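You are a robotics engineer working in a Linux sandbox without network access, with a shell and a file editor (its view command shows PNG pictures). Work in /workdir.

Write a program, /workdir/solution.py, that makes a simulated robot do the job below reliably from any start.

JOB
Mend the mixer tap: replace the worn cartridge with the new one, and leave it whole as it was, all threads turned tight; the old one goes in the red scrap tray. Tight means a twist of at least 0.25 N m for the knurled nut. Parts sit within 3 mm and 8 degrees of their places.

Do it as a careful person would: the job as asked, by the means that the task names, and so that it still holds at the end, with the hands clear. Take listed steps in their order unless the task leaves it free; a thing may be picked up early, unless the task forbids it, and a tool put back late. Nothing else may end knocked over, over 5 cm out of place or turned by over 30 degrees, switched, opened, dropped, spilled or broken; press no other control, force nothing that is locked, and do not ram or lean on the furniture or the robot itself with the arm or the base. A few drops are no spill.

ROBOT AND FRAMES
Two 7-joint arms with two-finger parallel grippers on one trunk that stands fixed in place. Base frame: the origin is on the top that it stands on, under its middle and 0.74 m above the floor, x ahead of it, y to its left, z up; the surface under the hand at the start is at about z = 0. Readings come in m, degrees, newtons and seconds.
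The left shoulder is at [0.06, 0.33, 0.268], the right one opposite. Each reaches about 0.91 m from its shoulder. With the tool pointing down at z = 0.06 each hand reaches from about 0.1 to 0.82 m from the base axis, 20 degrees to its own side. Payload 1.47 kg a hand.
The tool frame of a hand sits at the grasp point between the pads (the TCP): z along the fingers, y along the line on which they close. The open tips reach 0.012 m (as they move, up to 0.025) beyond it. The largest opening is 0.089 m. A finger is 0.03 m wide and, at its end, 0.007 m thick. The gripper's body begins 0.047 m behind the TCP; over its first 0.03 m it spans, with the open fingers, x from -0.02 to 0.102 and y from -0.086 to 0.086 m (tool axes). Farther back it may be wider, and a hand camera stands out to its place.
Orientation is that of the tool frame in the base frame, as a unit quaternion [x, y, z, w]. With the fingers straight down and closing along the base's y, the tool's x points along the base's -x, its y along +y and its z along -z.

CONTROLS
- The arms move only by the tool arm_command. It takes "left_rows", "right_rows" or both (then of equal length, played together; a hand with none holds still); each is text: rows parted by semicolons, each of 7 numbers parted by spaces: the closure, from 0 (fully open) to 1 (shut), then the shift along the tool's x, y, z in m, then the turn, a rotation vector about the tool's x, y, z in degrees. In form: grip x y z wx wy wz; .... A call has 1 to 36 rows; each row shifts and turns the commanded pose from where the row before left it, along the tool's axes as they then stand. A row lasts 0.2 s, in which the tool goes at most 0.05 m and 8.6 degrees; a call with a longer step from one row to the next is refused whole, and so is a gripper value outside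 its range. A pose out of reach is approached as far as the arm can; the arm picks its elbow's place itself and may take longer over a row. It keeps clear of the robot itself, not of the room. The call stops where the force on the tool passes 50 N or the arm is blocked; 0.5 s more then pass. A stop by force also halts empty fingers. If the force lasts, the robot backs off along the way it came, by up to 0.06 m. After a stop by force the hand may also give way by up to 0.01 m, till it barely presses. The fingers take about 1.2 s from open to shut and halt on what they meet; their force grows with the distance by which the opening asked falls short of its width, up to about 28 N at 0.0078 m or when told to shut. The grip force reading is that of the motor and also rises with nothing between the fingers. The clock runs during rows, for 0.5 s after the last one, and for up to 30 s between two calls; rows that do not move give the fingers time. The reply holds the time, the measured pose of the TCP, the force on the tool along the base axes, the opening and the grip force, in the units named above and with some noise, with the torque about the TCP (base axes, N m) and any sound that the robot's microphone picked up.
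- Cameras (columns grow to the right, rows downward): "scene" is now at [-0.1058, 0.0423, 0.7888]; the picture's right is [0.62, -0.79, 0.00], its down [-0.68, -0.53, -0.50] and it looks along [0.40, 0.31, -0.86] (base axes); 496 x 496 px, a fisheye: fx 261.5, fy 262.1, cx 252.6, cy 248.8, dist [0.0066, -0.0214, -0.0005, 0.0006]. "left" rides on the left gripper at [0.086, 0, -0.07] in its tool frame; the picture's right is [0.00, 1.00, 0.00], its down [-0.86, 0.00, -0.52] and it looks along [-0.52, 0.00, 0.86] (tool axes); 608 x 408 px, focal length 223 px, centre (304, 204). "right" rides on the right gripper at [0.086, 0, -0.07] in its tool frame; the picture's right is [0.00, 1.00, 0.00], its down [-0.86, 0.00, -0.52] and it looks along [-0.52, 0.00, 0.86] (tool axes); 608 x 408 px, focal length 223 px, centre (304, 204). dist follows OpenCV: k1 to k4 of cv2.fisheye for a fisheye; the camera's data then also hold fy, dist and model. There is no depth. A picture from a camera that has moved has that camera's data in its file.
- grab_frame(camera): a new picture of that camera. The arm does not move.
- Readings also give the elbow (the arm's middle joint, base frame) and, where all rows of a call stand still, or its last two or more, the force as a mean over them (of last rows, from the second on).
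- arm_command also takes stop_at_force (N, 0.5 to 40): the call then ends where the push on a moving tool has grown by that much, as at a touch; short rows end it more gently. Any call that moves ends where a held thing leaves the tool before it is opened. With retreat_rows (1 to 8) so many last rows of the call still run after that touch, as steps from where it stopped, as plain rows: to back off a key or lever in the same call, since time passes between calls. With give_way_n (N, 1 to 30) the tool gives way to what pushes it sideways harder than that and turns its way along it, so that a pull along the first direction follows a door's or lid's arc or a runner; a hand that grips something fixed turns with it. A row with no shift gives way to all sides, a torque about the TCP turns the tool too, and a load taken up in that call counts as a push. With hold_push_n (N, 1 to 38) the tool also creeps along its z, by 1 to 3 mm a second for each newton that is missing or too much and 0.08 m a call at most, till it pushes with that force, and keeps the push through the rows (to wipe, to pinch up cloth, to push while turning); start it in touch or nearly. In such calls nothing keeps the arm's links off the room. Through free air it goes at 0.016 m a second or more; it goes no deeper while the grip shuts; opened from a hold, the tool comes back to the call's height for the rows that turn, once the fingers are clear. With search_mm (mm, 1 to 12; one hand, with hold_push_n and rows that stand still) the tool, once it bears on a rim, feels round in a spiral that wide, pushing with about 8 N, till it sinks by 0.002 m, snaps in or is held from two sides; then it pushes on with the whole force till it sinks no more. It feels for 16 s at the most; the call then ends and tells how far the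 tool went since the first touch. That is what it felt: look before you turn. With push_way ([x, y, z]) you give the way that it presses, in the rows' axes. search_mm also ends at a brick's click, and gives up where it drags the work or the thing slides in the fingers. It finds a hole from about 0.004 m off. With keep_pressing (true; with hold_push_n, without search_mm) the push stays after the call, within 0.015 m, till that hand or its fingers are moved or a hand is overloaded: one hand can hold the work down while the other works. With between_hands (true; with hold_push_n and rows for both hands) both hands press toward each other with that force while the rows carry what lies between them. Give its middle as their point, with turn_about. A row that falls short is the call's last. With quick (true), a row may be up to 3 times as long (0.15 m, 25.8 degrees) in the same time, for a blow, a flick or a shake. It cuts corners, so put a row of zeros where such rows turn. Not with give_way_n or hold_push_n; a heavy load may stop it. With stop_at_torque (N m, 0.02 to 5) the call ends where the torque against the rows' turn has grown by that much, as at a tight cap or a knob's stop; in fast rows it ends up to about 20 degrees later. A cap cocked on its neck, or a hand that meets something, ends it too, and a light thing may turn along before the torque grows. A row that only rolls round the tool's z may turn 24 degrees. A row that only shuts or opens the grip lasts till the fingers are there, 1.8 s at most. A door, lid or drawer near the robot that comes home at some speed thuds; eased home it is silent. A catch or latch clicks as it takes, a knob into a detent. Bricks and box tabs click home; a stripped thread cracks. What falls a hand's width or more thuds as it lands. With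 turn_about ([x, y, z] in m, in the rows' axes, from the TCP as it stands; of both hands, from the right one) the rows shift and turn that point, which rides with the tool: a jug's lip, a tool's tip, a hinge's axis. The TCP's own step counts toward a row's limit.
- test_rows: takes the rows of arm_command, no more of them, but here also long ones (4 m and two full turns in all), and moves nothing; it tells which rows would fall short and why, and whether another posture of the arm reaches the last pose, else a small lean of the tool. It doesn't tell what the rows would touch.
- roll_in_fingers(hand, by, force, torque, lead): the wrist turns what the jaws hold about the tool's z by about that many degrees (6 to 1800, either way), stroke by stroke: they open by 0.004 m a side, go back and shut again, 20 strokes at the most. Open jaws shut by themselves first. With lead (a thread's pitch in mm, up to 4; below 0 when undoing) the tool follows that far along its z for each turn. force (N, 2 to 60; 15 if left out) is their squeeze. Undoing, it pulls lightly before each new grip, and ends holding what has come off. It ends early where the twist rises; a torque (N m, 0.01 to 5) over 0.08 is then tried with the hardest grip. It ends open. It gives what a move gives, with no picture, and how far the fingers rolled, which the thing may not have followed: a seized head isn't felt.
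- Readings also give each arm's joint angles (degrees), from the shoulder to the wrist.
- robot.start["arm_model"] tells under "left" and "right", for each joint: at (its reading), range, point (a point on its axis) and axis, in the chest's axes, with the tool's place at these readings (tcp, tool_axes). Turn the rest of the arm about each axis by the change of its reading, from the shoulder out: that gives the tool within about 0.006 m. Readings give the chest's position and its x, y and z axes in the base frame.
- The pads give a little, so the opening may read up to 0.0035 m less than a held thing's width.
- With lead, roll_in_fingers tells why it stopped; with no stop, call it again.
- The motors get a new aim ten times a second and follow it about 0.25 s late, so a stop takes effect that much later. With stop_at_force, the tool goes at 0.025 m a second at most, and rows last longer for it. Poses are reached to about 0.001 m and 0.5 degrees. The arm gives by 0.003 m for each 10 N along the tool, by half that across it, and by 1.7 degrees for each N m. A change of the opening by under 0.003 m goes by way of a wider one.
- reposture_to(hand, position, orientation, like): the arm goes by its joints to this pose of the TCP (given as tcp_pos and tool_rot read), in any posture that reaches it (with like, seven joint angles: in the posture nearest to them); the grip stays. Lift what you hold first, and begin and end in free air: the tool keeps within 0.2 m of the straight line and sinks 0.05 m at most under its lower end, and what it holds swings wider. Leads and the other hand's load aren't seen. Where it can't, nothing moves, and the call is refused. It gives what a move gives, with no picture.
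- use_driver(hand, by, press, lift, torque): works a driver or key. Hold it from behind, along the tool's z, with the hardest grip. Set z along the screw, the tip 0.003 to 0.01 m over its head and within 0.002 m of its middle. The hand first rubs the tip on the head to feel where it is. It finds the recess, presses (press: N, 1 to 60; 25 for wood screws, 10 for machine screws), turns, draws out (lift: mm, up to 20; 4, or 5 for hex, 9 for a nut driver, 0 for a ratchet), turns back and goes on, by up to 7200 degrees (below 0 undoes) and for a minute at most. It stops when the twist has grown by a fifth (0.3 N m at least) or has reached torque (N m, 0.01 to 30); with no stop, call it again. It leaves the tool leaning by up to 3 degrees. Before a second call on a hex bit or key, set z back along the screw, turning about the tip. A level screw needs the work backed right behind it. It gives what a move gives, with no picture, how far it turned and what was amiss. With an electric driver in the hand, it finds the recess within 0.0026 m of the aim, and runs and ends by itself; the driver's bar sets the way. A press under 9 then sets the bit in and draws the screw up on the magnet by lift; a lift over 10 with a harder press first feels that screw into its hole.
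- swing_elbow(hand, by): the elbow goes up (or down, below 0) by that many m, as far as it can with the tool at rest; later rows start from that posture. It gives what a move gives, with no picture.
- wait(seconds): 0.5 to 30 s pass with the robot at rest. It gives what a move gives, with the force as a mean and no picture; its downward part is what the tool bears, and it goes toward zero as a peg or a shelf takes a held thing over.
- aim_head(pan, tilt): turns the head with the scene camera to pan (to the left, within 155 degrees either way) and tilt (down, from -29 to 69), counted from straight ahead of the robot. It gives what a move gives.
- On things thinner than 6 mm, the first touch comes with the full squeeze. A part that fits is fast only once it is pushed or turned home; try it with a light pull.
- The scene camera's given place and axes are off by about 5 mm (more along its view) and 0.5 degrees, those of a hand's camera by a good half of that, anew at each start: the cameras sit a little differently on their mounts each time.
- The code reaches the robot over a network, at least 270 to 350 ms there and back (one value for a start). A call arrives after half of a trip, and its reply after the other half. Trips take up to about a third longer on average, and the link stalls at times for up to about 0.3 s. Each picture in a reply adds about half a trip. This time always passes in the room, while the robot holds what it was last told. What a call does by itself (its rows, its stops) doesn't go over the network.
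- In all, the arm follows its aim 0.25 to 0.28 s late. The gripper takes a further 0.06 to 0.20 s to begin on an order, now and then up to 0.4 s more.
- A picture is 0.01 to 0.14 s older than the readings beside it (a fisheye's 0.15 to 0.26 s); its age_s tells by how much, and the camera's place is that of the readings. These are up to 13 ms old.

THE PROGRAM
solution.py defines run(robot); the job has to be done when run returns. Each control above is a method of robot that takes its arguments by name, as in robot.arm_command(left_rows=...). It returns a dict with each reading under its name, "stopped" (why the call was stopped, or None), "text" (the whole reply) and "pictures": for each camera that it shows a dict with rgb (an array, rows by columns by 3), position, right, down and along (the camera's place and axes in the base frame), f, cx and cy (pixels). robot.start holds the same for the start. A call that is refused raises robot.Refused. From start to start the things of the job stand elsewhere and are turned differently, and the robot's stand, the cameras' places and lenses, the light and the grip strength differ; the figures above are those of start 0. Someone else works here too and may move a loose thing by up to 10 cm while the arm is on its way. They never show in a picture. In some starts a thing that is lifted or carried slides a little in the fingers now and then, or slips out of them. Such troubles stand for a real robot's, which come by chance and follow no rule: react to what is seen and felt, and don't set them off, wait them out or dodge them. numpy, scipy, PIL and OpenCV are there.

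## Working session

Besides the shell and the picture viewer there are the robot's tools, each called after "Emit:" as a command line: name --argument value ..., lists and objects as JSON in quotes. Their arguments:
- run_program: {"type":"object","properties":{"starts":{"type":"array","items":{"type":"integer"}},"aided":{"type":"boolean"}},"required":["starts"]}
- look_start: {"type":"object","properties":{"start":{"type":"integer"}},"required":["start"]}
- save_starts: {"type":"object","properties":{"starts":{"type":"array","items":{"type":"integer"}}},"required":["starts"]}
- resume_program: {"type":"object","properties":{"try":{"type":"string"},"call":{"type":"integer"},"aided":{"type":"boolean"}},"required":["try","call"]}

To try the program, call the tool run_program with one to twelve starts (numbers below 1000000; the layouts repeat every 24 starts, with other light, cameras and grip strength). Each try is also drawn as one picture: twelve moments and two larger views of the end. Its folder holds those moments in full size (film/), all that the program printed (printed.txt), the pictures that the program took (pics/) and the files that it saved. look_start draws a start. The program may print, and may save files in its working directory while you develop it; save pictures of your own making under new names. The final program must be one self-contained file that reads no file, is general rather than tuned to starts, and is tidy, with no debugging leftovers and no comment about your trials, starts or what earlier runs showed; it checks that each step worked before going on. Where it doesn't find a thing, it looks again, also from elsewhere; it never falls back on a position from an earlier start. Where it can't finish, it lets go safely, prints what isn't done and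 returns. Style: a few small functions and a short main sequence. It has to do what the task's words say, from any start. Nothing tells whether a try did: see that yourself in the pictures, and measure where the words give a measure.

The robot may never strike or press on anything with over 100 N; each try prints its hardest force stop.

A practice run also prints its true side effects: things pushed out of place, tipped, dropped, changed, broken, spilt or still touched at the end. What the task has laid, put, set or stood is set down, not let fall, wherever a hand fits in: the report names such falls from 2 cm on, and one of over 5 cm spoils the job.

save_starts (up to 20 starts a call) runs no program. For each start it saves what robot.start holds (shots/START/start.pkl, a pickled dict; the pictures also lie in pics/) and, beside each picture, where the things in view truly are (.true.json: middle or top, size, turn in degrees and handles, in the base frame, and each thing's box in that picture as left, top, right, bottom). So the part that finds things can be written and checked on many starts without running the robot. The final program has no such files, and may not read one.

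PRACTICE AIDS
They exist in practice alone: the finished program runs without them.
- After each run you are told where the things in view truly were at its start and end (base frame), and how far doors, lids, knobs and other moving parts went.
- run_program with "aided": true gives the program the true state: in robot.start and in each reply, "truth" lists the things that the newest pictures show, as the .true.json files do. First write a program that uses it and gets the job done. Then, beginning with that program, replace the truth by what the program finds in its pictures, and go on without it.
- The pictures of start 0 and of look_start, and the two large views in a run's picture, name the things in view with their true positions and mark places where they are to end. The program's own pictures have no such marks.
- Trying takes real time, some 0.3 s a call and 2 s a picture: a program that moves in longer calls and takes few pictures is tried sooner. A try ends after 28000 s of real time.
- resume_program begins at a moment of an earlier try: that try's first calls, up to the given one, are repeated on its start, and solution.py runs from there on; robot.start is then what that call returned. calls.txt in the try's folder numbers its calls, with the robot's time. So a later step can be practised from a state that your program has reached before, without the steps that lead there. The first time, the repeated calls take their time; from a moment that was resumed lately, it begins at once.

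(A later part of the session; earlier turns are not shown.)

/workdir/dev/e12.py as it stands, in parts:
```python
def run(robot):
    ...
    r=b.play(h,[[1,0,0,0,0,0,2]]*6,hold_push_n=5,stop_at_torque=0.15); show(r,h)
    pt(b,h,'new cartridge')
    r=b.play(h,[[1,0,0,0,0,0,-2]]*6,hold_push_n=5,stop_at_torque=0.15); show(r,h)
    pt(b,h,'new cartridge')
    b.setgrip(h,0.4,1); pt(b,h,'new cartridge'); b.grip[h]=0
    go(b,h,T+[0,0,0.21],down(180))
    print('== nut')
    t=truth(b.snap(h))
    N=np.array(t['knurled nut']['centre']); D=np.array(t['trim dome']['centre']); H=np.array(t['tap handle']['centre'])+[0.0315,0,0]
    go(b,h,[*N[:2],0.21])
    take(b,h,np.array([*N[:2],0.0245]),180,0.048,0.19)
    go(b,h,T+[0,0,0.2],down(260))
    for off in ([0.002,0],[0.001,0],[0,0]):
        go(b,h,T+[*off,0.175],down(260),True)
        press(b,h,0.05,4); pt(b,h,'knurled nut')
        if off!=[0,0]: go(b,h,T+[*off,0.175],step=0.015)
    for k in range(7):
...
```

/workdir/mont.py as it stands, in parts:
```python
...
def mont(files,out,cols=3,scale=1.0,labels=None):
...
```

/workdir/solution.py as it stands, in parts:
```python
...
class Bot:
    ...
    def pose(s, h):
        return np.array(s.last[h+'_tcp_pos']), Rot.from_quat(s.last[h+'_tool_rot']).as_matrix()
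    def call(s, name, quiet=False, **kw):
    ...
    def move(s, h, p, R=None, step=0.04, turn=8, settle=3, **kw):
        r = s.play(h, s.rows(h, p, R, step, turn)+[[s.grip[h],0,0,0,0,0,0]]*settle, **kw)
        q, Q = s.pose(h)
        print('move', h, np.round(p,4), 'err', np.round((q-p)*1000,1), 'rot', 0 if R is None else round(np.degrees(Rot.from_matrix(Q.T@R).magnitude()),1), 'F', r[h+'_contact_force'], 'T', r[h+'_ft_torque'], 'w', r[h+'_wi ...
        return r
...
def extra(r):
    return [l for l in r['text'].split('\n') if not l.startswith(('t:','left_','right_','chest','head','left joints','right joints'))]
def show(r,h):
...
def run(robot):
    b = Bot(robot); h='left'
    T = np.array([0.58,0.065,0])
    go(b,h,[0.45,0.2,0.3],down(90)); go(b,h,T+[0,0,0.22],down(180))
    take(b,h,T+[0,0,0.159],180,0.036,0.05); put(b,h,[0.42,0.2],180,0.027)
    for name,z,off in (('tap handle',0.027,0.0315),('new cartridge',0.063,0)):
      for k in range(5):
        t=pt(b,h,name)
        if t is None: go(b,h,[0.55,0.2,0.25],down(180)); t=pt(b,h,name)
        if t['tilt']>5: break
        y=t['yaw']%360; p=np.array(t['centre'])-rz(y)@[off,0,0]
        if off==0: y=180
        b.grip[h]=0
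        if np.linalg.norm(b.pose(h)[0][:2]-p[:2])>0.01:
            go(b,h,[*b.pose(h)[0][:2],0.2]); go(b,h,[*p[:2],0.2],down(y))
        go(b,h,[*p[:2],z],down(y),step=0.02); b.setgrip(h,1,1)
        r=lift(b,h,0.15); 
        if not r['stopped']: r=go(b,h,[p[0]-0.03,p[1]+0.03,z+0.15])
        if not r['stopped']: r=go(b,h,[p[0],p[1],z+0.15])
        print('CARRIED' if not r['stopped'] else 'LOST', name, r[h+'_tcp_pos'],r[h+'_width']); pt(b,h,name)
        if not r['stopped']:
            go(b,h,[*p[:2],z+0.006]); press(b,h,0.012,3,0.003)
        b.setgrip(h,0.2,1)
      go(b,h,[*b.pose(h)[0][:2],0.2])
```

```bash
cd /workdir && mkdir -p src && cat > dev/m0.py <<'EOF'
import numpy as np, cv2, time
from scipy.spatial.transform import Rotation as Rot
np.set_printoptions(suppress=True, linewidth=200, precision=4)
UP=np.array([0,0,1.])
def unit(d): return np.array([np.cos(np.radians(d)),np.sin(np.radians(d)),0])
def wrap(d): return (d+180)%360-180
def bearing(v): return np.degrees(np.arctan2(v[1],v[0]))
def spin(ax,d): return Rot.from_rotvec(np.asarray(ax,float)*d,degrees=True).as_matrix()
def at(p,z): return np.array([p[0],p[1],z])
def txt(rows): return '; '.join(' '.join('%.5f'%v for v in r) for r in rows)
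def extra(r): return [l for l in r['text'].split('\n') if not l.startswith(('t:','left_','right_','chest','head','left joints','right joints'))]
class Arm:
    def __init__(s,robot,side):
        s.robot,s.side,s.reply,s.grip=robot,side,robot.start,0.
        s.shoulder=np.add(robot.start['arm_model'][side]['point'][0],robot.start['chest position'])
        s.sign=np.sign(robot.start['arm_model'][side]['axis'][0][2])
    def read(s,k): return s.reply[s.side+'_'+k]
    @property
    def pos(s): return np.array(s.read('tcp_pos'))
    @property
    def rot(s): return Rot.from_quat(s.read('tool_rot')).as_matrix()
    def out(s,p): return bearing(p-s.shoulder)
    def wrist(s,p,lean):
        r=np.hypot(*(p-s.shoulder)[:2]); a=np.radians(lean)
        return np.array([r-0.247*np.sin(a)-0.076*np.cos(a), p[2]-s.shoulder[2]+0.247*np.cos(a)-0.076*np.sin(a)])
    def lean(s,p):
        for l in sorted(range(-30,50),key=abs):
            w=s.wrist(p,l)
            if 0.15<np.hypot(*w)<0.625 and w[0]>0.06: return l
        return 0
    def aim(s,p,heading,lean=None):
        if lean is None: lean=s.lean(p)
        return spin(unit(s.out(p)-90),lean)@spin(UP,heading)@np.diag([1.,-1,-1])
    def posture(s,p,heading,lean):
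        w=s.wrist(p,lean); d=np.hypot(*w); a,b=0.2977,0.3512
        j2=np.degrees(np.arctan2(*w)-np.arccos(np.clip((a*a+d*d-b*b)/(2*a*d),-1,1)))-10.2
        j4=202.9-np.degrees(np.arccos(np.clip((a*a+b*b-d*d)/(2*a*b),-1,1)))
        return [float(v) for v in (s.sign*s.out(p),j2,0,j4,0,180-j2-j4-lean,-s.sign*wrap(heading-s.out(p)))]
    def rows(s,poses,step=0.04,turn=8):
        p0,R0=s.pos,s.rot; out=[]
        for p,R in poses:
            rv=Rot.from_matrix(R0.T@R).as_rotvec(degrees=True)
            n=int(max(np.linalg.norm(p-p0)/step,np.linalg.norm(rv)/turn))+1
            out+=[[s.grip,*((R0@spin(rv,i/n)).T@(p-p0)/n),*(rv/n)] for i in range(n)]
            p0,R0=p,R
        return out
    def play(s,rows,**kw):
        for i in range(0,len(rows),36):
            s.reply=s.robot.arm_command(**{s.side+'_rows':txt(rows[i:i+36])},**kw)
            if s.reply['stopped']: break
        return s.reply['stopped']
    def test(s,poses):
        return s.robot.test_rows(**{s.side+'_rows':txt(s.rows(poses,9,170))})
    def repo(s,p,R,like):
        t=s.reply['t']
        try:
            s.reply=s.robot.reposture_to(hand=s.side,position=[float(v) for v in p],orientation=[float(v) for v in Rot.from_matrix(R).as_quat()],like=like)
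        except s.robot.Refused as e:
            print('refused',s.side,p,str(e)[:200]); return False
        print('repo',s.side,p,'err',np.round((s.pos-p)*1e3,1),'dt %.1f'%(s.reply['t']-t),np.round(like),s.read('joint angles'),[e[:100] for e in extra(s.reply)]); return True
    def path(s,p,heading,z,lean=None):
        p0=s.pos; t0=wrap(bearing(s.rot[:,0])-s.out(p0)); t1=wrap(heading-s.out(p))
        pts=[(at(p0,z),t0)]+[(at(p0+(p-p0)*k,z),t0+(t1-t0)*k) for k in np.linspace(0,1,7)[1:]]
        P=[(q,s.aim(q,s.out(q)+t)) for q,t in pts]
        R=s.aim(p,heading,lean)
        return P+[(p-R[:,2]*0.08,R),(p,R)]
EOF
cat > dev/e14.py <<'EOF'
import json,glob
def world(robot):
    T={t['name']:t for t in robot.start['truth']}
    tap=at(T['trim dome']['centre'],0); yaw=T['tap handle']['yaw']
    return tap,yaw,at(T['new cartridge']['centre'],0),tap+spin(UP,yaw)@[0.56,-0.13,0]
def park(a):
    o=a.out(a.pos); p=a.shoulder+unit(o)*0.12+UP*0.86
    return a.repo(p,a.aim(p,o,175),[float(a.sign*o),-10,0,35,0,-20,0])
def run(robot):
    tap,yaw,cart,tray=world(robot); print(tap,yaw,cart,tray)
    arms=[Arm(robot,h) for h in ('left','right')]
    for a in arms: park(a)
    robot.grab_frame(camera='scene')
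    for a in arms:
        a.reply=robot.wait(seconds=0.5)
        if np.linalg.norm(tap-at(a.shoulder,0))>0.62: continue
        p=at(tap,0.33); h=a.out(p)
        if a.repo(p,a.aim(p,h),a.posture(p,h,a.lean(p))):
            robot.grab_frame(camera='scene')
            for name,q in (('tap',at(tap,0.129)),('cart',at(cart,0.063)),('tray',at(tray,0.07))):
                if np.linalg.norm(q-a.shoulder)>0.9: continue
                s=''; t0=time.time(); why=set()
                for turn in range(-150,151,30):
                    r=a.test(a.path(q,a.out(q)+turn,0.33))
                    bad=r[a.side+' hand would fall short']
                    s+='.' if not bad else 'p' if 'another posture reaches' in r['text'] else 'x'
                    if bad and turn==0: why.add(r['text'][:330])
                print('   ',a.side,name,'r %.3f'%np.hypot(*(q-a.shoulder)[:2]),'lean',a.lean(q),s,'%.1f'%(time.time()-t0),why or '')
            park(a)
EOF
cat dev/m0.py dev/e14.py > solution.py
```

```text
(no output)
```

Emit:
run_program --starts '[0,4,5,10,12,14,17,20,23]' --aided true

```text
start 0: the program crashed; ended at 15 s after 7 calls; force stops 0; side effects: none; picture: runs/017_start0/film.png
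truly, at the start (base frame, m): new cartridge middle [0.764, 0.199, 0.035], turned -131.0 degrees; tap handle middle [0.548, 0.065, 0.15], turned 180.0 degrees; trim dome middle [0.58, 0.065, 0.117], turned 180.0 degrees; scrap top [0.02, 0.195, 0.004], turned 176.0 degrees; leaflet middle [0.548, -0.216, 0.133], turned 162.0 degrees
truly, at the end (base frame, m): new cartridge middle [0.764, 0.199, 0.035], turned -131.0 degrees; tap handle middle [0.548, 0.065, 0.15], turned 180.0 degrees; trim dome middle [0.58, 0.065, 0.117], turned 180.0 degrees; scrap top [0.02, 0.195, 0.004], turned 176.0 degrees; leaflet middle [0.548, -0.216, 0.133], turned 162.0 degrees
[0.58  0.065 0.   ] 180.0 [0.764 0.199 0.   ] [0.02  0.195 0.   ]
repo left [0.1768 0.302  1.1281] err [-0.2 -0.1  0.2] dt 4.3 [ 13. -10.   0.  35.   0. -20.   0.] [22.6, -8.1, -5.3, 48.6, -0.8, -35.7, -3.4] []
repo right [ 0.1387 -0.2395  1.1281] err [-0.5 -0.3  0.6] dt 8.3 [ 49. -10.   0.  35.   0. -20.   0.] [57.9, -8.6, -4.9, 49.2, -0.7, -35.4, -3.4] []
repo left [0.58  0.065 0.33 ] err [-0.2 -0.1  0.6] dt 3.4 [27. 23.  0. 70.  0. 87.  0.] [26.3, 22.4, 1.1, 70.8, -0.5, 86.6, 0.6] []
Traceback (most recent call last):
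  File "solution.py", line 91, in run
    bad=r[a.side+' hand would fall short']
        ~^^^^^^^^^^^^^^^^^^^^^^^^^^^^^^^^^
KeyError: 'left hand would fall short'

start 4: the program crashed; ended at 17 s after 14 calls; force stops 0; side effects: none; picture: runs/017_start4/film.png
truly, at the start (base frame, m): new cartridge middle [0.307, -0.24, 0.035], turned -2.0 degrees; tap handle middle [0.165, -0.148, 0.15], turned 90.0 degrees; trim dome middle [0.165, -0.18, 0.117], turned 90.0 degrees; scrap top [0.295, 0.38, 0.004], turned 86.0 degrees
truly, at the end (base frame, m): new cartridge middle [0.307, -0.24, 0.035], turned -2.0 degrees; tap handle middle [0.165, -0.148, 0.15], turned 90.0 degrees; trim dome middle [0.165, -0.18, 0.117], turned 90.0 degrees; scrap top [0.295, 0.38, 0.004], turned 86.0 degrees; leaflet middle [-0.171, -0.027, 0.133], turned 88.0 degrees
[ 0.165 -0.18   0.   ] 90.0 [ 0.307 -0.24   0.   ] [0.295 0.38  0.   ]
repo left [0.156 0.258 1.128] err [-0.3  0.5  0.4] dt 3.7 [ 37. -10.   0.  35.   0. -20.   0.] [36.9, -8.3, -0.3, 48.9, -0.4, -35.6, 0.8] []
repo right [ 0.1796 -0.3204  1.128 ] err [-0.9 -0.3  0.2] dt 7.6 [  5. -10.   0.  35.   0. -20.   0.] [6.8, -8.6, -1.0, 49.3, 0.1, -35.7, -1.2] []
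repo left [ 0.165 -0.18   0.33 ] err [-0.4 -0.2  0.1] dt 3.5 [78.  8.  0. 90.  0. 82.  0.] [70.3, 8.6, 9.1, 89.9, -1.6, 81.8, 1.3] []
Traceback (most recent call last):
  File "solution.py", line 91, in run
    bad=r[a.side+' hand would fall short']
        ~^^^^^^^^^^^^^^^^^^^^^^^^^^^^^^^^^
KeyError: 'left hand would fall short'

start 5: the program crashed; ended at 16 s after 7 calls; force stops 0; side effects: none; picture: runs/017_start5/film.png
truly, at the start (base frame, m): new cartridge middle [0.199, 0.001, 0.035], turned -94.0 degrees; tap handle middle [0.274, -0.224, 0.15], turned -45.0 degrees; trim dome middle [0.251, -0.202, 0.117], turned -45.0 degrees; scrap top [0.555, -0.69, 0.004], turned -49.0 degrees; leaflet middle [0.508, -0.122, 0.133], turned -47.0 degrees
truly, at the end (base frame, m): new cartridge middle [0.199, 0.001, 0.035], turned -94.0 degrees; tap handle middle [0.274, -0.224, 0.15], turned -45.0 degrees; trim dome middle [0.251, -0.202, 0.117], turned -45.0 degrees; scrap top [0.555, -0.69, 0.004], turned -49.0 degrees; leaflet middle [0.508, -0.122, 0.133], turned -47.0 degrees
[ 0.251 -0.202  0.   ] -45.0 [0.199 0.001 0.   ] [ 0.5551 -0.6899  0.    ]
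repo left [0.1425 0.2429 1.1279] err [-0.2  0.8 -0.1] dt 5.1 [ 47. -10.   0.  35.   0. -20.   0.] [46.8, -8.5, -0.4, 49.4, -0.2, -35.9, 0.5] []
repo right [ 0.1761 -0.3601  1.1279] err [-0.3 -0.5  0.2] dt 9.3 [-15. -10.   0.  35.   0. -20.   0.] [-18.4, -8.3, 2.2, 49.1, 0.5, -35.8, 1.2] []
repo left [ 0.251 -0.202  0.33 ] err [-0.3  0.9 -1. ] dt 3.4 [70. 18.  0. 77.  0. 85.  0.] [68.1, 18.2, 2.6, 77.0, -0.7, 85.1, 0.5] []
Traceback (most recent call last):
  File "solution.py", line 91, in run
    bad=r[a.side+' hand would fall short']
        ~^^^^^^^^^^^^^^^^^^^^^^^^^^^^^^^^^
KeyError: 'left hand would fall short'

start 10: the program crashed; ended at 15 s after 7 calls; force stops 0; side effects: none; picture: runs/017_start10/film.png
truly, at the start (base frame, m): new cartridge middle [0.118, -0.082, 0.035], turned 143.0 degrees; tap handle middle [0.115, 0.102, 0.15], turned 90.0 degrees; trim dome middle [0.115, 0.07, 0.117], turned 90.0 degrees
truly, at the end (base frame, m): new cartridge middle [0.118, -0.082, 0.035], turned 143.0 degrees; tap handle middle [0.115, 0.102, 0.15], turned 90.0 degrees; trim dome middle [0.115, 0.07, 0.117], turned 90.0 degrees; scrap top [0.245, 0.63, 0.004], turned 86.0 degrees; leaflet middle [-0.186, 0.172, 0.133], turned 81.0 degrees
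[0.115 0.07  0.   ] 90.0 [ 0.118 -0.082  0.   ] [0.245 0.63  0.   ]
repo left [0.1711 0.3754 1.128 ] err [-0.5  0.1 -0.1] dt 4.4 [-22. -10.   0.  35.   0. -20.   0.] [-31.7, -8.7, 5.1, 49.4, 0.8, -35.8, 3.9] []
repo right [ 0.1428 -0.243   1.128 ] err [-0.2 -0.6  0.4] dt 8.7 [ 46. -10.   0.  35.   0. -20.   0.] [45.0, -8.5, 0.8, 49.1, 0.1, -35.5, 0.5] []
repo left [0.115 0.07  0.33 ] err [-0.4 -0.3  0. ] dt 3.7 [ 78. -42.   0. 136.   0.  86.   0.] [75.9, -42.1, 1.6, 135.7, 0.9, 86.3, -1.1] []
Traceback (most recent call last):
  File "solution.py", line 91, in run
    bad=r[a.side+' hand would fall short']
        ~^^^^^^^^^^^^^^^^^^^^^^^^^^^^^^^^^
KeyError: 'left hand would fall short'

start 12: the program crashed; ended at 15 s after 7 calls; force stops 0; side effects: none; picture: runs/017_start12/film.png
truly, at the start (base frame, m): new cartridge middle [0.072, -0.09, 0.035], turned 177.0 degrees; tap handle middle [0.235, -0.152, 0.15], turned -90.0 degrees; trim dome middle [0.235, -0.12, 0.117], turned -90.0 degrees; leaflet middle [0.544, -0.181, 0.133], turned -70.0 degrees
truly, at the end (base frame, m): new cartridge middle [0.072, -0.09, 0.035], turned 177.0 degrees; tap handle middle [0.235, -0.152, 0.15], turned -90.0 degrees; trim dome middle [0.235, -0.12, 0.117], turned -90.0 degrees; scrap top [0.105, -0.68, 0.004], turned -94.0 degrees; leaflet middle [0.544, -0.181, 0.133], turned -70.0 degrees
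[ 0.235 -0.12   0.   ] -90.0 [ 0.072 -0.09   0.   ] [ 0.105 -0.68   0.   ]
repo left [0.1268 0.2304 1.1282] err [-0.2 -0.6 -0.3] dt 3.8 [ 56. -10.   0.  35.   0. -20.   0.] [53.9, -8.6, 1.4, 49.5, 0.2, -35.5, 0.8] []
repo right [ 0.1633 -0.391   1.1282] err [0.1 0.3 0.2] dt 8.2 [-31. -10.   0.  35.   0. -20.   0.] [-33.2, -8.3, 1.9, 48.9, 0.7, -35.6, 0.4] []
repo left [ 0.235 -0.12   0.33 ] err [-0.5  0.3 -0.3] dt 3.6 [69.  1.  0. 99.  0. 80.  0.] [65.3, 0.6, 3.5, 99.5, 0.1, 79.8, 0.0] []
Traceback (most recent call last):
  File "solution.py", line 91, in run
    bad=r[a.side+' hand would fall short']
        ~^^^^^^^^^^^^^^^^^^^^^^^^^^^^^^^^^
KeyError: 'left hand would fall short'

start 14: the program crashed; ended at 16 s after 13 calls; force stops 0; side effects: none; picture: runs/017_start14/film.png
truly, at the start (base frame, m): new cartridge middle [0.184, -0.313, 0.035], turned -112.0 degrees; tap handle middle [0.115, -0.098, 0.15], turned 90.0 degrees; trim dome middle [0.115, -0.13, 0.117], turned 90.0 degrees
truly, at the end (base frame, m): tap handle middle [0.115, -0.098, 0.15], turned 90.0 degrees; trim dome middle [0.115, -0.13, 0.117], turned 90.0 degrees; scrap top [0.245, 0.43, 0.004], turned 86.0 degrees; leaflet middle [-0.211, 0.01, 0.133], turned 103.0 degrees
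[ 0.115 -0.13   0.   ] 90.0 [ 0.184 -0.313  0.   ] [0.245 0.43  0.   ]
repo left [0.1558 0.2579 1.1278] err [-0.2  0.7 -0.2] dt 3.7 [ 37. -10.   0.  35.   0. -20.   0.] [46.9, -8.9, -5.3, 49.8, -0.6, -35.9, -4.2] []
repo right [ 0.1757 -0.3616  1.1278] err [-0.  -0.2  0.2] dt 7.8 [-15. -10.   0.  35.   0. -20.   0.] [-21.4, -8.7, 3.5, 49.5, 0.6, -35.7, 2.1] []
repo left [ 0.115 -0.13   0.33 ] err [-0.6  0.6 -0.4] dt 3.8 [ 83.  -3.   0. 104.   0.  80.   0.] [76.2, -3.3, 6.7, 103.9, 0.5, 79.4, -0.2] []
Traceback (most recent call last):
  File "solution.py", line 91, in run
    bad=r[a.side+' hand would fall short']
        ~^^^^^^^^^^^^^^^^^^^^^^^^^^^^^^^^^
KeyError: 'left hand would fall short'

start 17: the program crashed; ended at 15 s after 7 calls; force stops 0; side effects: none; picture: runs/017_start17/film.png
truly, at the start (base frame, m): new cartridge middle [0.317, 0.132, 0.035], turned 178.0 degrees; tap handle middle [0.165, 0.152, 0.15], turned 90.0 degrees; trim dome middle [0.165, 0.12, 0.117], turned 90.0 degrees; scrap top [0.295, 0.68, 0.004], turned 86.0 degrees; red scrap tray middle [0.295, 0.68, 0.015], turned 86.0 degrees
truly, at the end (base frame, m): new cartridge middle [0.317, 0.132, 0.035], turned 178.0 degrees; tap handle middle [0.165, 0.152, 0.15], turned 90.0 degrees; trim dome middle [0.165, 0.12, 0.117], turned 90.0 degrees; scrap top [0.295, 0.68, 0.004], turned 86.0 degrees; leaflet middle [-0.194, 0.199, 0.133], turned 97.0 degrees
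[0.165 0.12  0.   ] 90.0 [0.317 0.132 0.   ] [0.295 0.68  0.   ]
repo left [0.1611 0.3946 1.1282] err [-0.  -0.1 -0.1] dt 4.3 [-33. -10.   0.  35.   0. -20.   0.] [-31.4, -8.2, -0.5, 48.9, 0.1, -35.8, -0.9] []
repo right [ 0.128  -0.2311  1.1282] err [-0.6 -0.8  0.1] dt 8.4 [ 55. -10.   0.  35.   0. -20.   0.] [63.8, -8.5, -4.3, 49.1, -0.4, -35.8, -3.8] []
repo left [0.165 0.12  0.33 ] err [-0.2  0.4 -0.7] dt 3.8 [ 63. -48.   0. 139.   0.  90.   0.] [61.6, -48.7, 1.2, 139.1, 0.8, 89.5, -1.2] []
Traceback (most recent call last):
  File "solution.py", line 91, in run
    bad=r[a.side+' hand would fall short']
        ~^^^^^^^^^^^^^^^^^^^^^^^^^^^^^^^^^
KeyError: 'left hand would fall short'

start 20: the program crashed; ended at 13 s after 7 calls; force stops 0; side effects: none; picture: runs/017_start20/film.png
truly, at the start (base frame, m): new cartridge middle [0.311, 0.219, 0.035], turned 67.0 degrees; tap handle middle [0.185, -0.002, 0.15], turned -90.0 degrees; trim dome middle [0.185, 0.03, 0.117], turned -90.0 degrees; leaflet middle [0.533, 0.043, 0.133], turned -109.0 degrees
truly, at the end (base frame, m): new cartridge middle [0.311, 0.219, 0.035], turned 67.0 degrees; tap handle middle [0.185, -0.002, 0.15], turned -90.0 degrees; trim dome middle [0.185, 0.03, 0.117], turned -90.0 degrees; leaflet middle [0.533, 0.043, 0.133], turned -109.0 degrees
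[0.185 0.03  0.   ] -90.0 [0.311 0.219 0.   ] [ 0.055 -0.53   0.   ]
repo left [0.1394 0.2402 1.1279] err [0.2 0.3 0.2] dt 3.8 [ 49. -10.   0.  35.   0. -20.   0.] [48.2, -8.6, 0.3, 49.5, 0.2, -35.7, 0.1] []
repo right [ 0.1782 -0.3095  1.1279] err [-0.2  0.2  0. ] dt 7.5 [ 10. -10.   0.  35.   0. -20.   0.] [13.5, -8.6, -2.5, 49.4, -0.9, -35.7, -0.6] []
repo left [0.185 0.03  0.33 ] err [-0.9  1.  -0.8] dt 3.3 [ 67. -30.   0. 128.   0.  82.   0.] [64.9, -30.4, 1.9, 128.5, 0.9, 81.7, -1.4] []
Traceback (most recent call last):
  File "solution.py", line 91, in run
    bad=r[a.side+' hand would fall short']
        ~^^^^^^^^^^^^^^^^^^^^^^^^^^^^^^^^^
KeyError: 'left hand would fall short'

start 23: the program crashed; ended at 15 s after 7 calls; force stops 0; side effects: none; picture: runs/017_start23/film.png
truly, at the start (base frame, m): new cartridge middle [0.148, -0.227, 0.035], turned 86.0 degrees; tap handle middle [0.235, -0.152, 0.15], turned -90.0 degrees; trim dome middle [0.235, -0.12, 0.117], turned -90.0 degrees; scrap top [0.105, -0.68, 0.004], turned -94.0 degrees; leaflet middle [0.57, -0.179, 0.133], turned -80.0 degrees
truly, at the end (base frame, m): new cartridge middle [0.148, -0.227, 0.035], turned 86.0 degrees; tap handle middle [0.235, -0.152, 0.15], turned -90.0 degrees; trim dome middle [0.235, -0.12, 0.117], turned -90.0 degrees; scrap top [0.105, -0.68, 0.004], turned -94.0 degrees; leaflet middle [0.57, -0.179, 0.133], turned -80.0 degrees
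[ 0.235 -0.12   0.   ] -90.0 [ 0.148 -0.227  0.   ] [ 0.105 -0.68   0.   ]
repo left [0.1372 0.2383 1.1281] err [-0.3 -0.   0.4] dt 3.9 [ 50. -10.   0.  35.   0. -20.   0.] [54.3, -8.4, -2.0, 49.0, 0.1, -35.5, -2.5] []
repo right [ 0.1702 -0.377   1.1281] err [ 0.  -0.2  0.2] dt 8.2 [-23. -10.   0.  35.   0. -20.   0.] [-25.3, -8.6, 0.8, 49.3, -0.3, -35.6, 1.6] []
repo left [ 0.235 -0.12   0.33 ] err [-0.2  0.3  0.4] dt 3.6 [69.  1.  0. 99.  0. 80.  0.] [64.3, 0.7, 4.5, 99.3, 0.0, 80.0, 0.0] []
Traceback (most recent call last):
  File "solution.py", line 91, in run
    bad=r[a.side+' hand would fall short']
        ~^^^^^^^^^^^^^^^^^^^^^^^^^^^^^^^^^
KeyError: 'left hand would fall short'
```

```bash
cd /workdir && sed -i "s/bad=r\[a.side+' hand would fall short'\]/bad=r.get(a.side+' hand would fall short')/" dev/e14.py && cat > dev/log.py <<'EOF'
import builtins
def print(*a):
    with open('log.txt','a') as f: builtins.print(*a,file=f)
EOF
cat dev/log.py dev/m0.py dev/e14.py > solution.py
```

```text
(no output)
```

Emit:
run_program --starts '[0,5,10,12,14,17,20,23]' --aided true

```text
start 0: the program ran to its end; ended at 35 s after 41 calls; force stops 0; side effects: none; picture: runs/018_start0/film.png
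truly, at the start (base frame, m): new cartridge middle [0.764, 0.199, 0.035], turned -131.0 degrees; tap handle middle [0.548, 0.065, 0.15], turned 180.0 degrees; trim dome middle [0.58, 0.065, 0.117], turned 180.0 degrees; scrap top [0.02, 0.195, 0.004], turned 176.0 degrees; leaflet middle [0.548, -0.216, 0.133], turned 162.0 degrees
truly, at the end (base frame, m): new cartridge middle [0.764, 0.199, 0.035], turned -131.0 degrees; tap handle middle [0.548, 0.065, 0.15], turned 180.0 degrees; trim dome middle [0.58, 0.065, 0.117], turned 180.0 degrees; scrap top [0.02, 0.195, 0.004], turned 176.0 degrees

start 5: the program ran to its end; ended at 50 s after 66 calls; force stops 0; side effects: none; picture: runs/018_start5/film.png
truly, at the start (base frame, m): new cartridge middle [0.199, 0.001, 0.035], turned -94.0 degrees; tap handle middle [0.274, -0.224, 0.15], turned -45.0 degrees; trim dome middle [0.251, -0.202, 0.117], turned -45.0 degrees; scrap top [0.555, -0.69, 0.004], turned -49.0 degrees; leaflet middle [0.508, -0.122, 0.133], turned -47.0 degrees
truly, at the end (base frame, m): new cartridge middle [0.199, 0.001, 0.035], turned -94.0 degrees; tap handle middle [0.274, -0.224, 0.15], turned -45.0 degrees; trim dome middle [0.251, -0.202, 0.117], turned -45.0 degrees; scrap top [0.555, -0.69, 0.004], turned -49.0 degrees

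start 10: the program ran to its end; ended at 44 s after 66 calls; force stops 0; side effects: none; picture: runs/018_start10/film.png
truly, at the start (base frame, m): new cartridge middle [0.118, -0.082, 0.035], turned 143.0 degrees; tap handle middle [0.115, 0.102, 0.15], turned 90.0 degrees; trim dome middle [0.115, 0.07, 0.117], turned 90.0 degrees
truly, at the end (base frame, m): new cartridge middle [0.118, -0.082, 0.035], turned 143.0 degrees; tap handle middle [0.115, 0.102, 0.15], turned 90.0 degrees; trim dome middle [0.115, 0.07, 0.117], turned 90.0 degrees

start 12: the program ran to its end; ended at 46 s after 66 calls; force stops 0; side effects: none; picture: runs/018_start12/film.png
truly, at the start (base frame, m): new cartridge middle [0.072, -0.09, 0.035], turned 177.0 degrees; tap handle middle [0.235, -0.152, 0.15], turned -90.0 degrees; trim dome middle [0.235, -0.12, 0.117], turned -90.0 degrees; leaflet middle [0.544, -0.181, 0.133], turned -70.0 degrees
truly, at the end (base frame, m): new cartridge middle [0.072, -0.09, 0.035], turned 177.0 degrees; tap handle middle [0.235, -0.152, 0.15], turned -90.0 degrees; trim dome middle [0.235, -0.12, 0.117], turned -90.0 degrees; scrap top [0.105, -0.68, 0.004], turned -94.0 degrees

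start 14: the program ran to its end; ended at 49 s after 77 calls; force stops 0; side effects: none; picture: runs/018_start14/film.png
truly, at the start (base frame, m): new cartridge middle [0.184, -0.313, 0.035], turned -112.0 degrees; tap handle middle [0.115, -0.098, 0.15], turned 90.0 degrees; trim dome middle [0.115, -0.13, 0.117], turned 90.0 degrees
truly, at the end (base frame, m): new cartridge middle [0.184, -0.313, 0.035], turned -112.0 degrees; tap handle middle [0.115, -0.098, 0.15], turned 90.0 degrees; trim dome middle [0.115, -0.13, 0.117], turned 90.0 degrees; scrap top [0.245, 0.43, 0.004], turned 86.0 degrees

start 17: the program ran to its end; ended at 47 s after 66 calls; force stops 0; side effects: none; picture: runs/018_start17/film.png
truly, at the start (base frame, m): new cartridge middle [0.317, 0.132, 0.035], turned 178.0 degrees; tap handle middle [0.165, 0.152, 0.15], turned 90.0 degrees; trim dome middle [0.165, 0.12, 0.117], turned 90.0 degrees; scrap top [0.295, 0.68, 0.004], turned 86.0 degrees; red scrap tray middle [0.295, 0.68, 0.015], turned 86.0 degrees
truly, at the end (base frame, m): new cartridge middle [0.317, 0.132, 0.035], turned 178.0 degrees; tap handle middle [0.165, 0.152, 0.15], turned 90.0 degrees; trim dome middle [0.165, 0.12, 0.117], turned 90.0 degrees; scrap top [0.295, 0.68, 0.004], turned 86.0 degrees

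start 20: the program ran to its end; ended at 45 s after 77 calls; force stops 0; side effects: none; picture: runs/018_start20/film.png
truly, at the start (base frame, m): new cartridge middle [0.311, 0.219, 0.035], turned 67.0 degrees; tap handle middle [0.185, -0.002, 0.15], turned -90.0 degrees; trim dome middle [0.185, 0.03, 0.117], turned -90.0 degrees; leaflet middle [0.533, 0.043, 0.133], turned -109.0 degrees
truly, at the end (base frame, m): new cartridge middle [0.311, 0.219, 0.035], turned 67.0 degrees; tap handle middle [0.185, -0.002, 0.15], turned -90.0 degrees; trim dome middle [0.185, 0.03, 0.117], turned -90.0 degrees

start 23: the program ran to its end; ended at 45 s after 66 calls; force stops 0; side effects: none; picture: runs/018_start23/film.png
truly, at the start (base frame, m): new cartridge middle [0.148, -0.227, 0.035], turned 86.0 degrees; tap handle middle [0.235, -0.152, 0.15], turned -90.0 degrees; trim dome middle [0.235, -0.12, 0.117], turned -90.0 degrees; scrap top [0.105, -0.68, 0.004], turned -94.0 degrees; leaflet middle [0.57, -0.179, 0.133], turned -80.0 degrees
truly, at the end (base frame, m): new cartridge middle [0.148, -0.227, 0.035], turned 86.0 degrees; tap handle middle [0.235, -0.152, 0.15], turned -90.0 degrees; trim dome middle [0.235, -0.12, 0.117], turned -90.0 degrees; scrap top [0.105, -0.68, 0.004], turned -94.0 degrees
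```

```bash
cd /workdir && for d in runs/018_*; do echo == $d; grep -v '^repo.* 1.128' $d/log.txt | cut -c1-420; done
```

```text
== runs/018_start0
[0.58  0.065 0.   ] 180.0 [0.764 0.199 0.   ] [0.02  0.195 0.   ]
repo left [0.58  0.065 0.33 ] err [0.3 0.2 0. ] dt 4.4 [27. 23.  0. 70.  0. 87.  0.] [27.2, 23.0, -0.4, 69.9, 0.2, 87.4, -0.1] []
    left tap r 0.583 lean 0 ........... 5.3 
    left cart r 0.716 lean 4 ........... 6.1 
    left tray r 0.141 lean -17 ........... 11.2 
== runs/018_start10
[0.115 0.07  0.   ] 90.0 [ 0.118 -0.082  0.   ] [0.245 0.63  0.   ]
repo left [0.115 0.07  0.33 ] err [-0.6  0.6 -0.7] dt 3.4 [ 78. -42.   0. 136.   0.  86.   0.] [75.9, -42.3, 1.5, 135.9, 1.0, 86.2, -1.3] []
    left tap r 0.266 lean 0 ........... 4.8 
    left cart r 0.416 lean 0 ........... 5.5 
    left tray r 0.352 lean 0 ........... 4.8 
repo right [0.115 0.07  0.33 ] err [-0.4 -0.1 -0.1] dt 3.9 [ 82. -15.   0. 115.   0.  79.  -0.] [78.9, -14.7, 2.8, 115.5, 0.9, 79.2, -0.6] []
    right tap r 0.404 lean 0 ........... 4.9 
    right cart r 0.255 lean 0 ........... 5.6 
== runs/018_start12
[ 0.235 -0.12   0.   ] -90.0 [ 0.072 -0.09   0.   ] [ 0.105 -0.68   0.   ]
repo left [ 0.235 -0.12   0.33 ] err [-0.1  0.2 -0.2] dt 5.0 [69.  1.  0. 99.  0. 80.  0.] [49.1, 0.9, 19.7, 99.2, -0.2, 80.2, 0.3] []
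    left tap r 0.483 lean 0 ........... 5.1 
    left cart r 0.420 lean 0 x....x..... 6.5 {'left hand would fall short: row 8, 9 (row 8: the arm would meet the other arm; short by 0.149 m and 0.0 degrees; another posture of the arm reaches the last pose)'}
repo right [ 0.235 -0.12   0.33 ] err [-0.2 -0.1 -0.2] dt 3.7 [ 50. -40.   0. 135.   0.  86.  -0.] [48.6, -40.5, 1.1, 134.8, 0.7, 85.7, -0.7] []
    right tap r 0.273 lean 0 ........... 5.0 
    right cart r 0.240 lean 0 ........... 7.6 
    right tray r 0.353 lean 0 ........... 6.2 
== runs/018_start14
[ 0.115 -0.13   0.   ] 90.0 [ 0.184 -0.313  0.   ] [0.245 0.43  0.   ]
repo left [0.1558 0.2579 1.1278] err [-0.8 -0.2  0.2] dt 3.7 [ 37. -10.   0.  35.   0. -20.   0.] [46.2, -8.5, -4.9, 49.2, -0.6, -35.8, -3.7] []
repo right [ 0.1757 -0.3616  1.1278] err [-0.7  0.1 -0.2] dt 7.8 [-15. -10.   0.  35.   0. -20.   0.] [-21.4, -9.0, 3.5, 50.0, 0.7, -35.8, 2.1] []
repo left [ 0.115 -0.13   0.33 ] err [ 0.   0.7 -0.3] dt 3.8 [ 83.  -3.   0. 104.   0.  80.   0.] [78.9, -3.4, 4.1, 104.0, 0.2, 79.2, -0.4] []
    left tap r 0.463 lean 0 xxxxxx.xxxx 12.1 {'left hand would fall short: row 8, 9 (row 8: the arm would meet the other arm; short by 0.119 m and 0.0 degrees; another posture of the arm reaches the last pose)'}
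    left cart r 0.655 lean 0 xxxxxxxxxxx 18.4 {'left hand would fall short: row 2, 3, 4, 5, 6, 7, 8, 9 (row 2: the arm would meet the other arm; short by 0.031 m and 1.0 degrees; no clear posture reaches the last pose from here)'}
    left tray r 0.210 lean -2 ........... 6.0 
repo left [0.0743 0.2111 1.1278] err [ 0.   0.3 -0.2] dt 15.0 [ 83. -10.   0.  35.   0. -20.   0.] [82.2, -8.9, 0.9, 49.8, 0.5, -35.8, -0.5] []
repo right [ 0.115 -0.13   0.33 ] err [-0.1 -0.3 -0.3] dt 3.8 [ 75. -54.   0. 141.   0.  93.  -0.] [72.3, -54.2, 1.3, 141.3, 1.0, 92.9, -1.5] []
    right tap r 0.207 lean 0 ........... 5.3 
    right cart r 0.125 lean -21 .xxx...xxx. 10.2 
    right tray r 0.782 lean 21 xxxxxxxxxxx 14.5 {'right hand would fall short: row 6, 7, 8, 9 (row 6: the arm would meet the other arm; short by 0.021 m and 3.0 degrees; another posture of the arm reaches the last pose)'}
repo right [ 0.0918 -0.2141  1.1278] err [-0.3 -1.5  0.5] dt 15.3 [ 75. -10.   0.  35.   0. -20.   0.] [70.5, -8.7, 2.3, 49.4, 0.4, -35.6, 1.5] []
== runs/018_start17
[0.165 0.12  0.   ] 90.0 [0.317 0.132 0.   ] [0.295 0.68  0.   ]
repo left [0.165 0.12  0.33 ] err [-0.7  0.5 -0.5] dt 3.7 [ 63. -48.   0. 139.   0.  90.   0.] [61.4, -48.7, 1.3, 139.0, 1.0, 89.5, -1.2] []
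    left tap r 0.235 lean 0 ........... 5.0 
    left cart r 0.324 lean 0 ........... 5.5 
    left tray r 0.422 lean 0 ........... 5.0 
repo right [0.165 0.12  0.33 ] err [-0.2 -0.3 -0.4] dt 5.9 [ 77.  -3.   0. 104.   0.  79.  -0.] [74.2, -3.5, 2.6, 104.1, 0.1, 79.3, 0.0] []
    right tap r 0.462 lean 0 ........... 4.7 
    right cart r 0.529 lean 0 ........... 5.4 
== runs/018_start20
[0.185 0.03  0.   ] -90.0 [0.311 0.219 0.   ] [ 0.055 -0.53   0.   ]
repo left [0.1394 0.2402 1.1279] err [ 0.5  0.  -0.5] dt 3.8 [ 49. -10.   0.  35.   0. -20.   0.] [47.8, -8.7, -0.2, 49.7, -0.6, -36.0, 1.6] []
repo right [ 0.1782 -0.3095  1.1279] err [-0.8 -0.8  0.6] dt 7.5 [ 10. -10.   0.  35.   0. -20.   0.] [11.8, -8.5, -1.4, 49.0, -0.4, -35.5, -0.4] []
repo left [0.185 0.03  0.33 ] err [ 0.2  0.4 -0.1] dt 3.4 [ 67. -30.   0. 128.   0.  82.   0.] [65.3, -30.1, 1.4, 128.2, 1.0, 81.8, -1.2] []
    left tap r 0.325 lean 0 ........... 5.1 
    left cart r 0.274 lean 0 ........... 5.7 
    left tray r 0.860 lean 0 xxxxxxxxxxx 13.6 {'left hand would fall short: row 4, 5, 6, 7, 8, 9 (row 4: the arm would meet the other arm; short by 0.068 m and 3.0 degrees; no clear posture reaches the last pose from here)'}
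repo left [0.1063 0.2194 1.1279] err [ 0.5 -0.3  0.4] dt 13.7 [ 67. -10.   0.  35.   0. -20.   0.] [71.6, -8.4, -2.2, 49.1, -0.1, -35.7, -1.8] []
repo right [0.185 0.03  0.33 ] err [-0.2 -1.  -0.4] dt 3.4 [ 71. -19.   0. 119.   0.  80.  -0.] [68.0, -19.3, 2.3, 119.7, 0.8, 79.5, -0.6] []
    right tap r 0.381 lean 0 ........... 5.0 
    right cart r 0.604 lean 0 ........... 5.7 
    right tray r 0.200 lean -4 ........... 5.5 
repo right [ 0.0994 -0.2166  1.1279] err [ 0.3 -0.7 -0.2] dt 13.7 [ 71. -10.   0.  35.   0. -20.   0.] [72.7, -8.7, -1.2, 49.6, -0.2, -35.9, -0.6] []
== runs/018_start23
[ 0.235 -0.12   0.   ] -90.0 [ 0.148 -0.227  0.   ] [ 0.105 -0.68   0.   ]
repo left [ 0.235 -0.12   0.33 ] err [-0.4  0.7  0.3] dt 3.7 [69.  1.  0. 99.  0. 80.  0.] [64.4, 0.7, 4.3, 99.3, 0.1, 80.1, -0.2] []
    left tap r 0.483 lean 0 ........... 4.8 
    left cart r 0.564 lean 0 xxxxxxxxxxx 13.1 {'left hand would fall short: row 5, 6, 7, 8, 9 (row 5: the arm would meet the other arm; short by 0.007 m and 1.0 degrees; no clear posture reaches the last pose from here; it does with the tool turned by [-12.0, 9.0, 0.0] degrees about the base axes)'}
repo right [ 0.235 -0.12   0.33 ] err [-0.3  0.  -0.1] dt 3.7 [ 50. -40.   0. 135.   0.  86.  -0.] [48.7, -40.4, 1.0, 134.6, 0.7, 85.8, -0.9] []
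    right tap r 0.274 lean 0 ........... 4.6 
    right cart r 0.136 lean -19 ........... 7.1 
    right tray r 0.353 lean 0 ........... 5.5 
== runs/018_start5
[ 0.251 -0.202  0.   ] -45.0 [0.199 0.001 0.   ] [ 0.5551 -0.6899  0.    ]
repo left [0.1425 0.2429 1.1279] err [-0.6  0.6  0. ] dt 5.1 [ 47. -10.   0.  35.   0. -20.   0.] [45.7, -8.7, 0.4, 49.6, 0.0, -35.7, 0.4] []
repo right [ 0.1761 -0.3601  1.1279] err [-0.2 -0.2  0.3] dt 9.3 [-15. -10.   0.  35.   0. -20.   0.] [-18.6, -8.2, 1.7, 48.9, -0.3, -35.8, 2.6] []
repo left [ 0.251 -0.202  0.33 ] err [-0.3  0.4  0.1] dt 3.4 [70. 18.  0. 77.  0. 85.  0.] [68.5, 18.0, 2.2, 77.3, -0.7, 84.7, 0.7] []
    left tap r 0.565 lean 0 ........... 5.5 
    left cart r 0.357 lean 0 ........... 6.0 
repo left [0.1005 0.2171 1.1279] err [-0.5  0.2 -0.2] dt 12.9 [ 70. -10.   0.  35.   0. -20.   0.] [65.2, -8.7, 2.6, 49.6, 0.1, -35.9, 2.3] []
repo right [ 0.251 -0.202  0.33 ] err [-0.7 -0.2 -1.2] dt 3.7 [ 34. -49.   0. 139.   0.  90.  -0.] [34.1, -49.6, 0.0, 139.5, -0.2, 90.1, 0.3] []
    right tap r 0.230 lean 0 ........... 5.6 
    right cart r 0.359 lean 0 ........... 6.2 
    right tray r 0.612 lean 0 ........... 6.4 
repo right [ 0.1596 -0.263   1.1279] err [0.3 0.  0.5] dt 17.2 [ 34. -10.   0.  35.   0. -20.   0.] [25.9, -8.3, 4.4, 48.9, 0.6, -35.5, 3.1] []
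```

```bash
cd /workdir && cat > dev/vz.py <<'EOF'
import numpy as np, cv2, json, pickle, glob, os
np.set_printoptions(suppress=True, linewidth=200, precision=4)
def load(png):
    P=json.load(open(png[:-4]+'.json')); P['rgb']=cv2.imread(png)[:,:,::-1].copy(); return P
def proj(P,X):
    d=(np.asarray(X,float)-P['position'])@np.array([P['right'],P['down'],P['along']]).T
    x,y,z=d[...,0],d[...,1],d[...,2]
    if P.get('model')=='fisheye':
        r=np.hypot(x,y)+1e-9; t=np.arctan2(r,z); k=P['dist']
        s=t*(1+k[0]*t**2+k[1]*t**4+k[2]*t**6+k[3]*t**8)/r
        return np.stack([P['cx']+P['f']*s*x,P['cy']+P['fy']*s*y],-1)
    z=np.where(z>1e-3,z,1e-6)
    return np.stack([P['cx']+P['f']*x/z,P['cy']+P['f']*y/z],-1)
def rect(P,o,yaw,xs,ys,z=0):
    X,Y=np.meshgrid(xs,ys); c,s=np.cos(np.radians(yaw)),np.sin(np.radians(yaw))
    uv=proj(P,np.stack([o[0]+c*X-s*Y,o[1]+s*X+c*Y,X*0+z],-1)).astype(np.float32)
    return cv2.remap(P['rgb'],uv[...,0],uv[...,1],cv2.INTER_LINEAR)
def things(s):
    th={}
    for f in glob.glob(f'shots/{s}/pics/*.true.json'):
        for t in json.load(open(f))['things']: th[t['name']]=t
    return th
EOF
python3 - <<'EOF'
import sys; sys.path.insert(0,'dev')
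from vz import *; from mont import mont
ims=[];lab=[]
for s in (0,5,14,17,20,12):
    T=things(s); f=sorted(glob.glob(f'runs/018_start{s}/pics/*scene.png'))[1]; P=load(f)
    xs=np.arange(-0.7,0.9,0.0025); ys=np.arange(0.75,-0.5,-0.0025)
    im=rect(P,T['trim dome']['centre'],T['tap handle']['yaw'],xs,ys)[:,:,::-1].copy()
    im=np.clip(im*1.4,0,255).astype(np.uint8)
    for x in np.arange(-0.6,0.9,0.1):
        for y in np.arange(-0.4,0.75,0.1):
            cv2.circle(im,(int((x+0.7)/0.0025),int((0.75-y)/0.0025)),1,(0,255,0) if abs(x)>1e-6 and abs(y)>1e-6 else (0,0,255),-1)
    ims.append(im);lab.append(str(s))
mont(ims,'v/m.png',3,1.0,lab)
EOF
```

```text
(no output)
```

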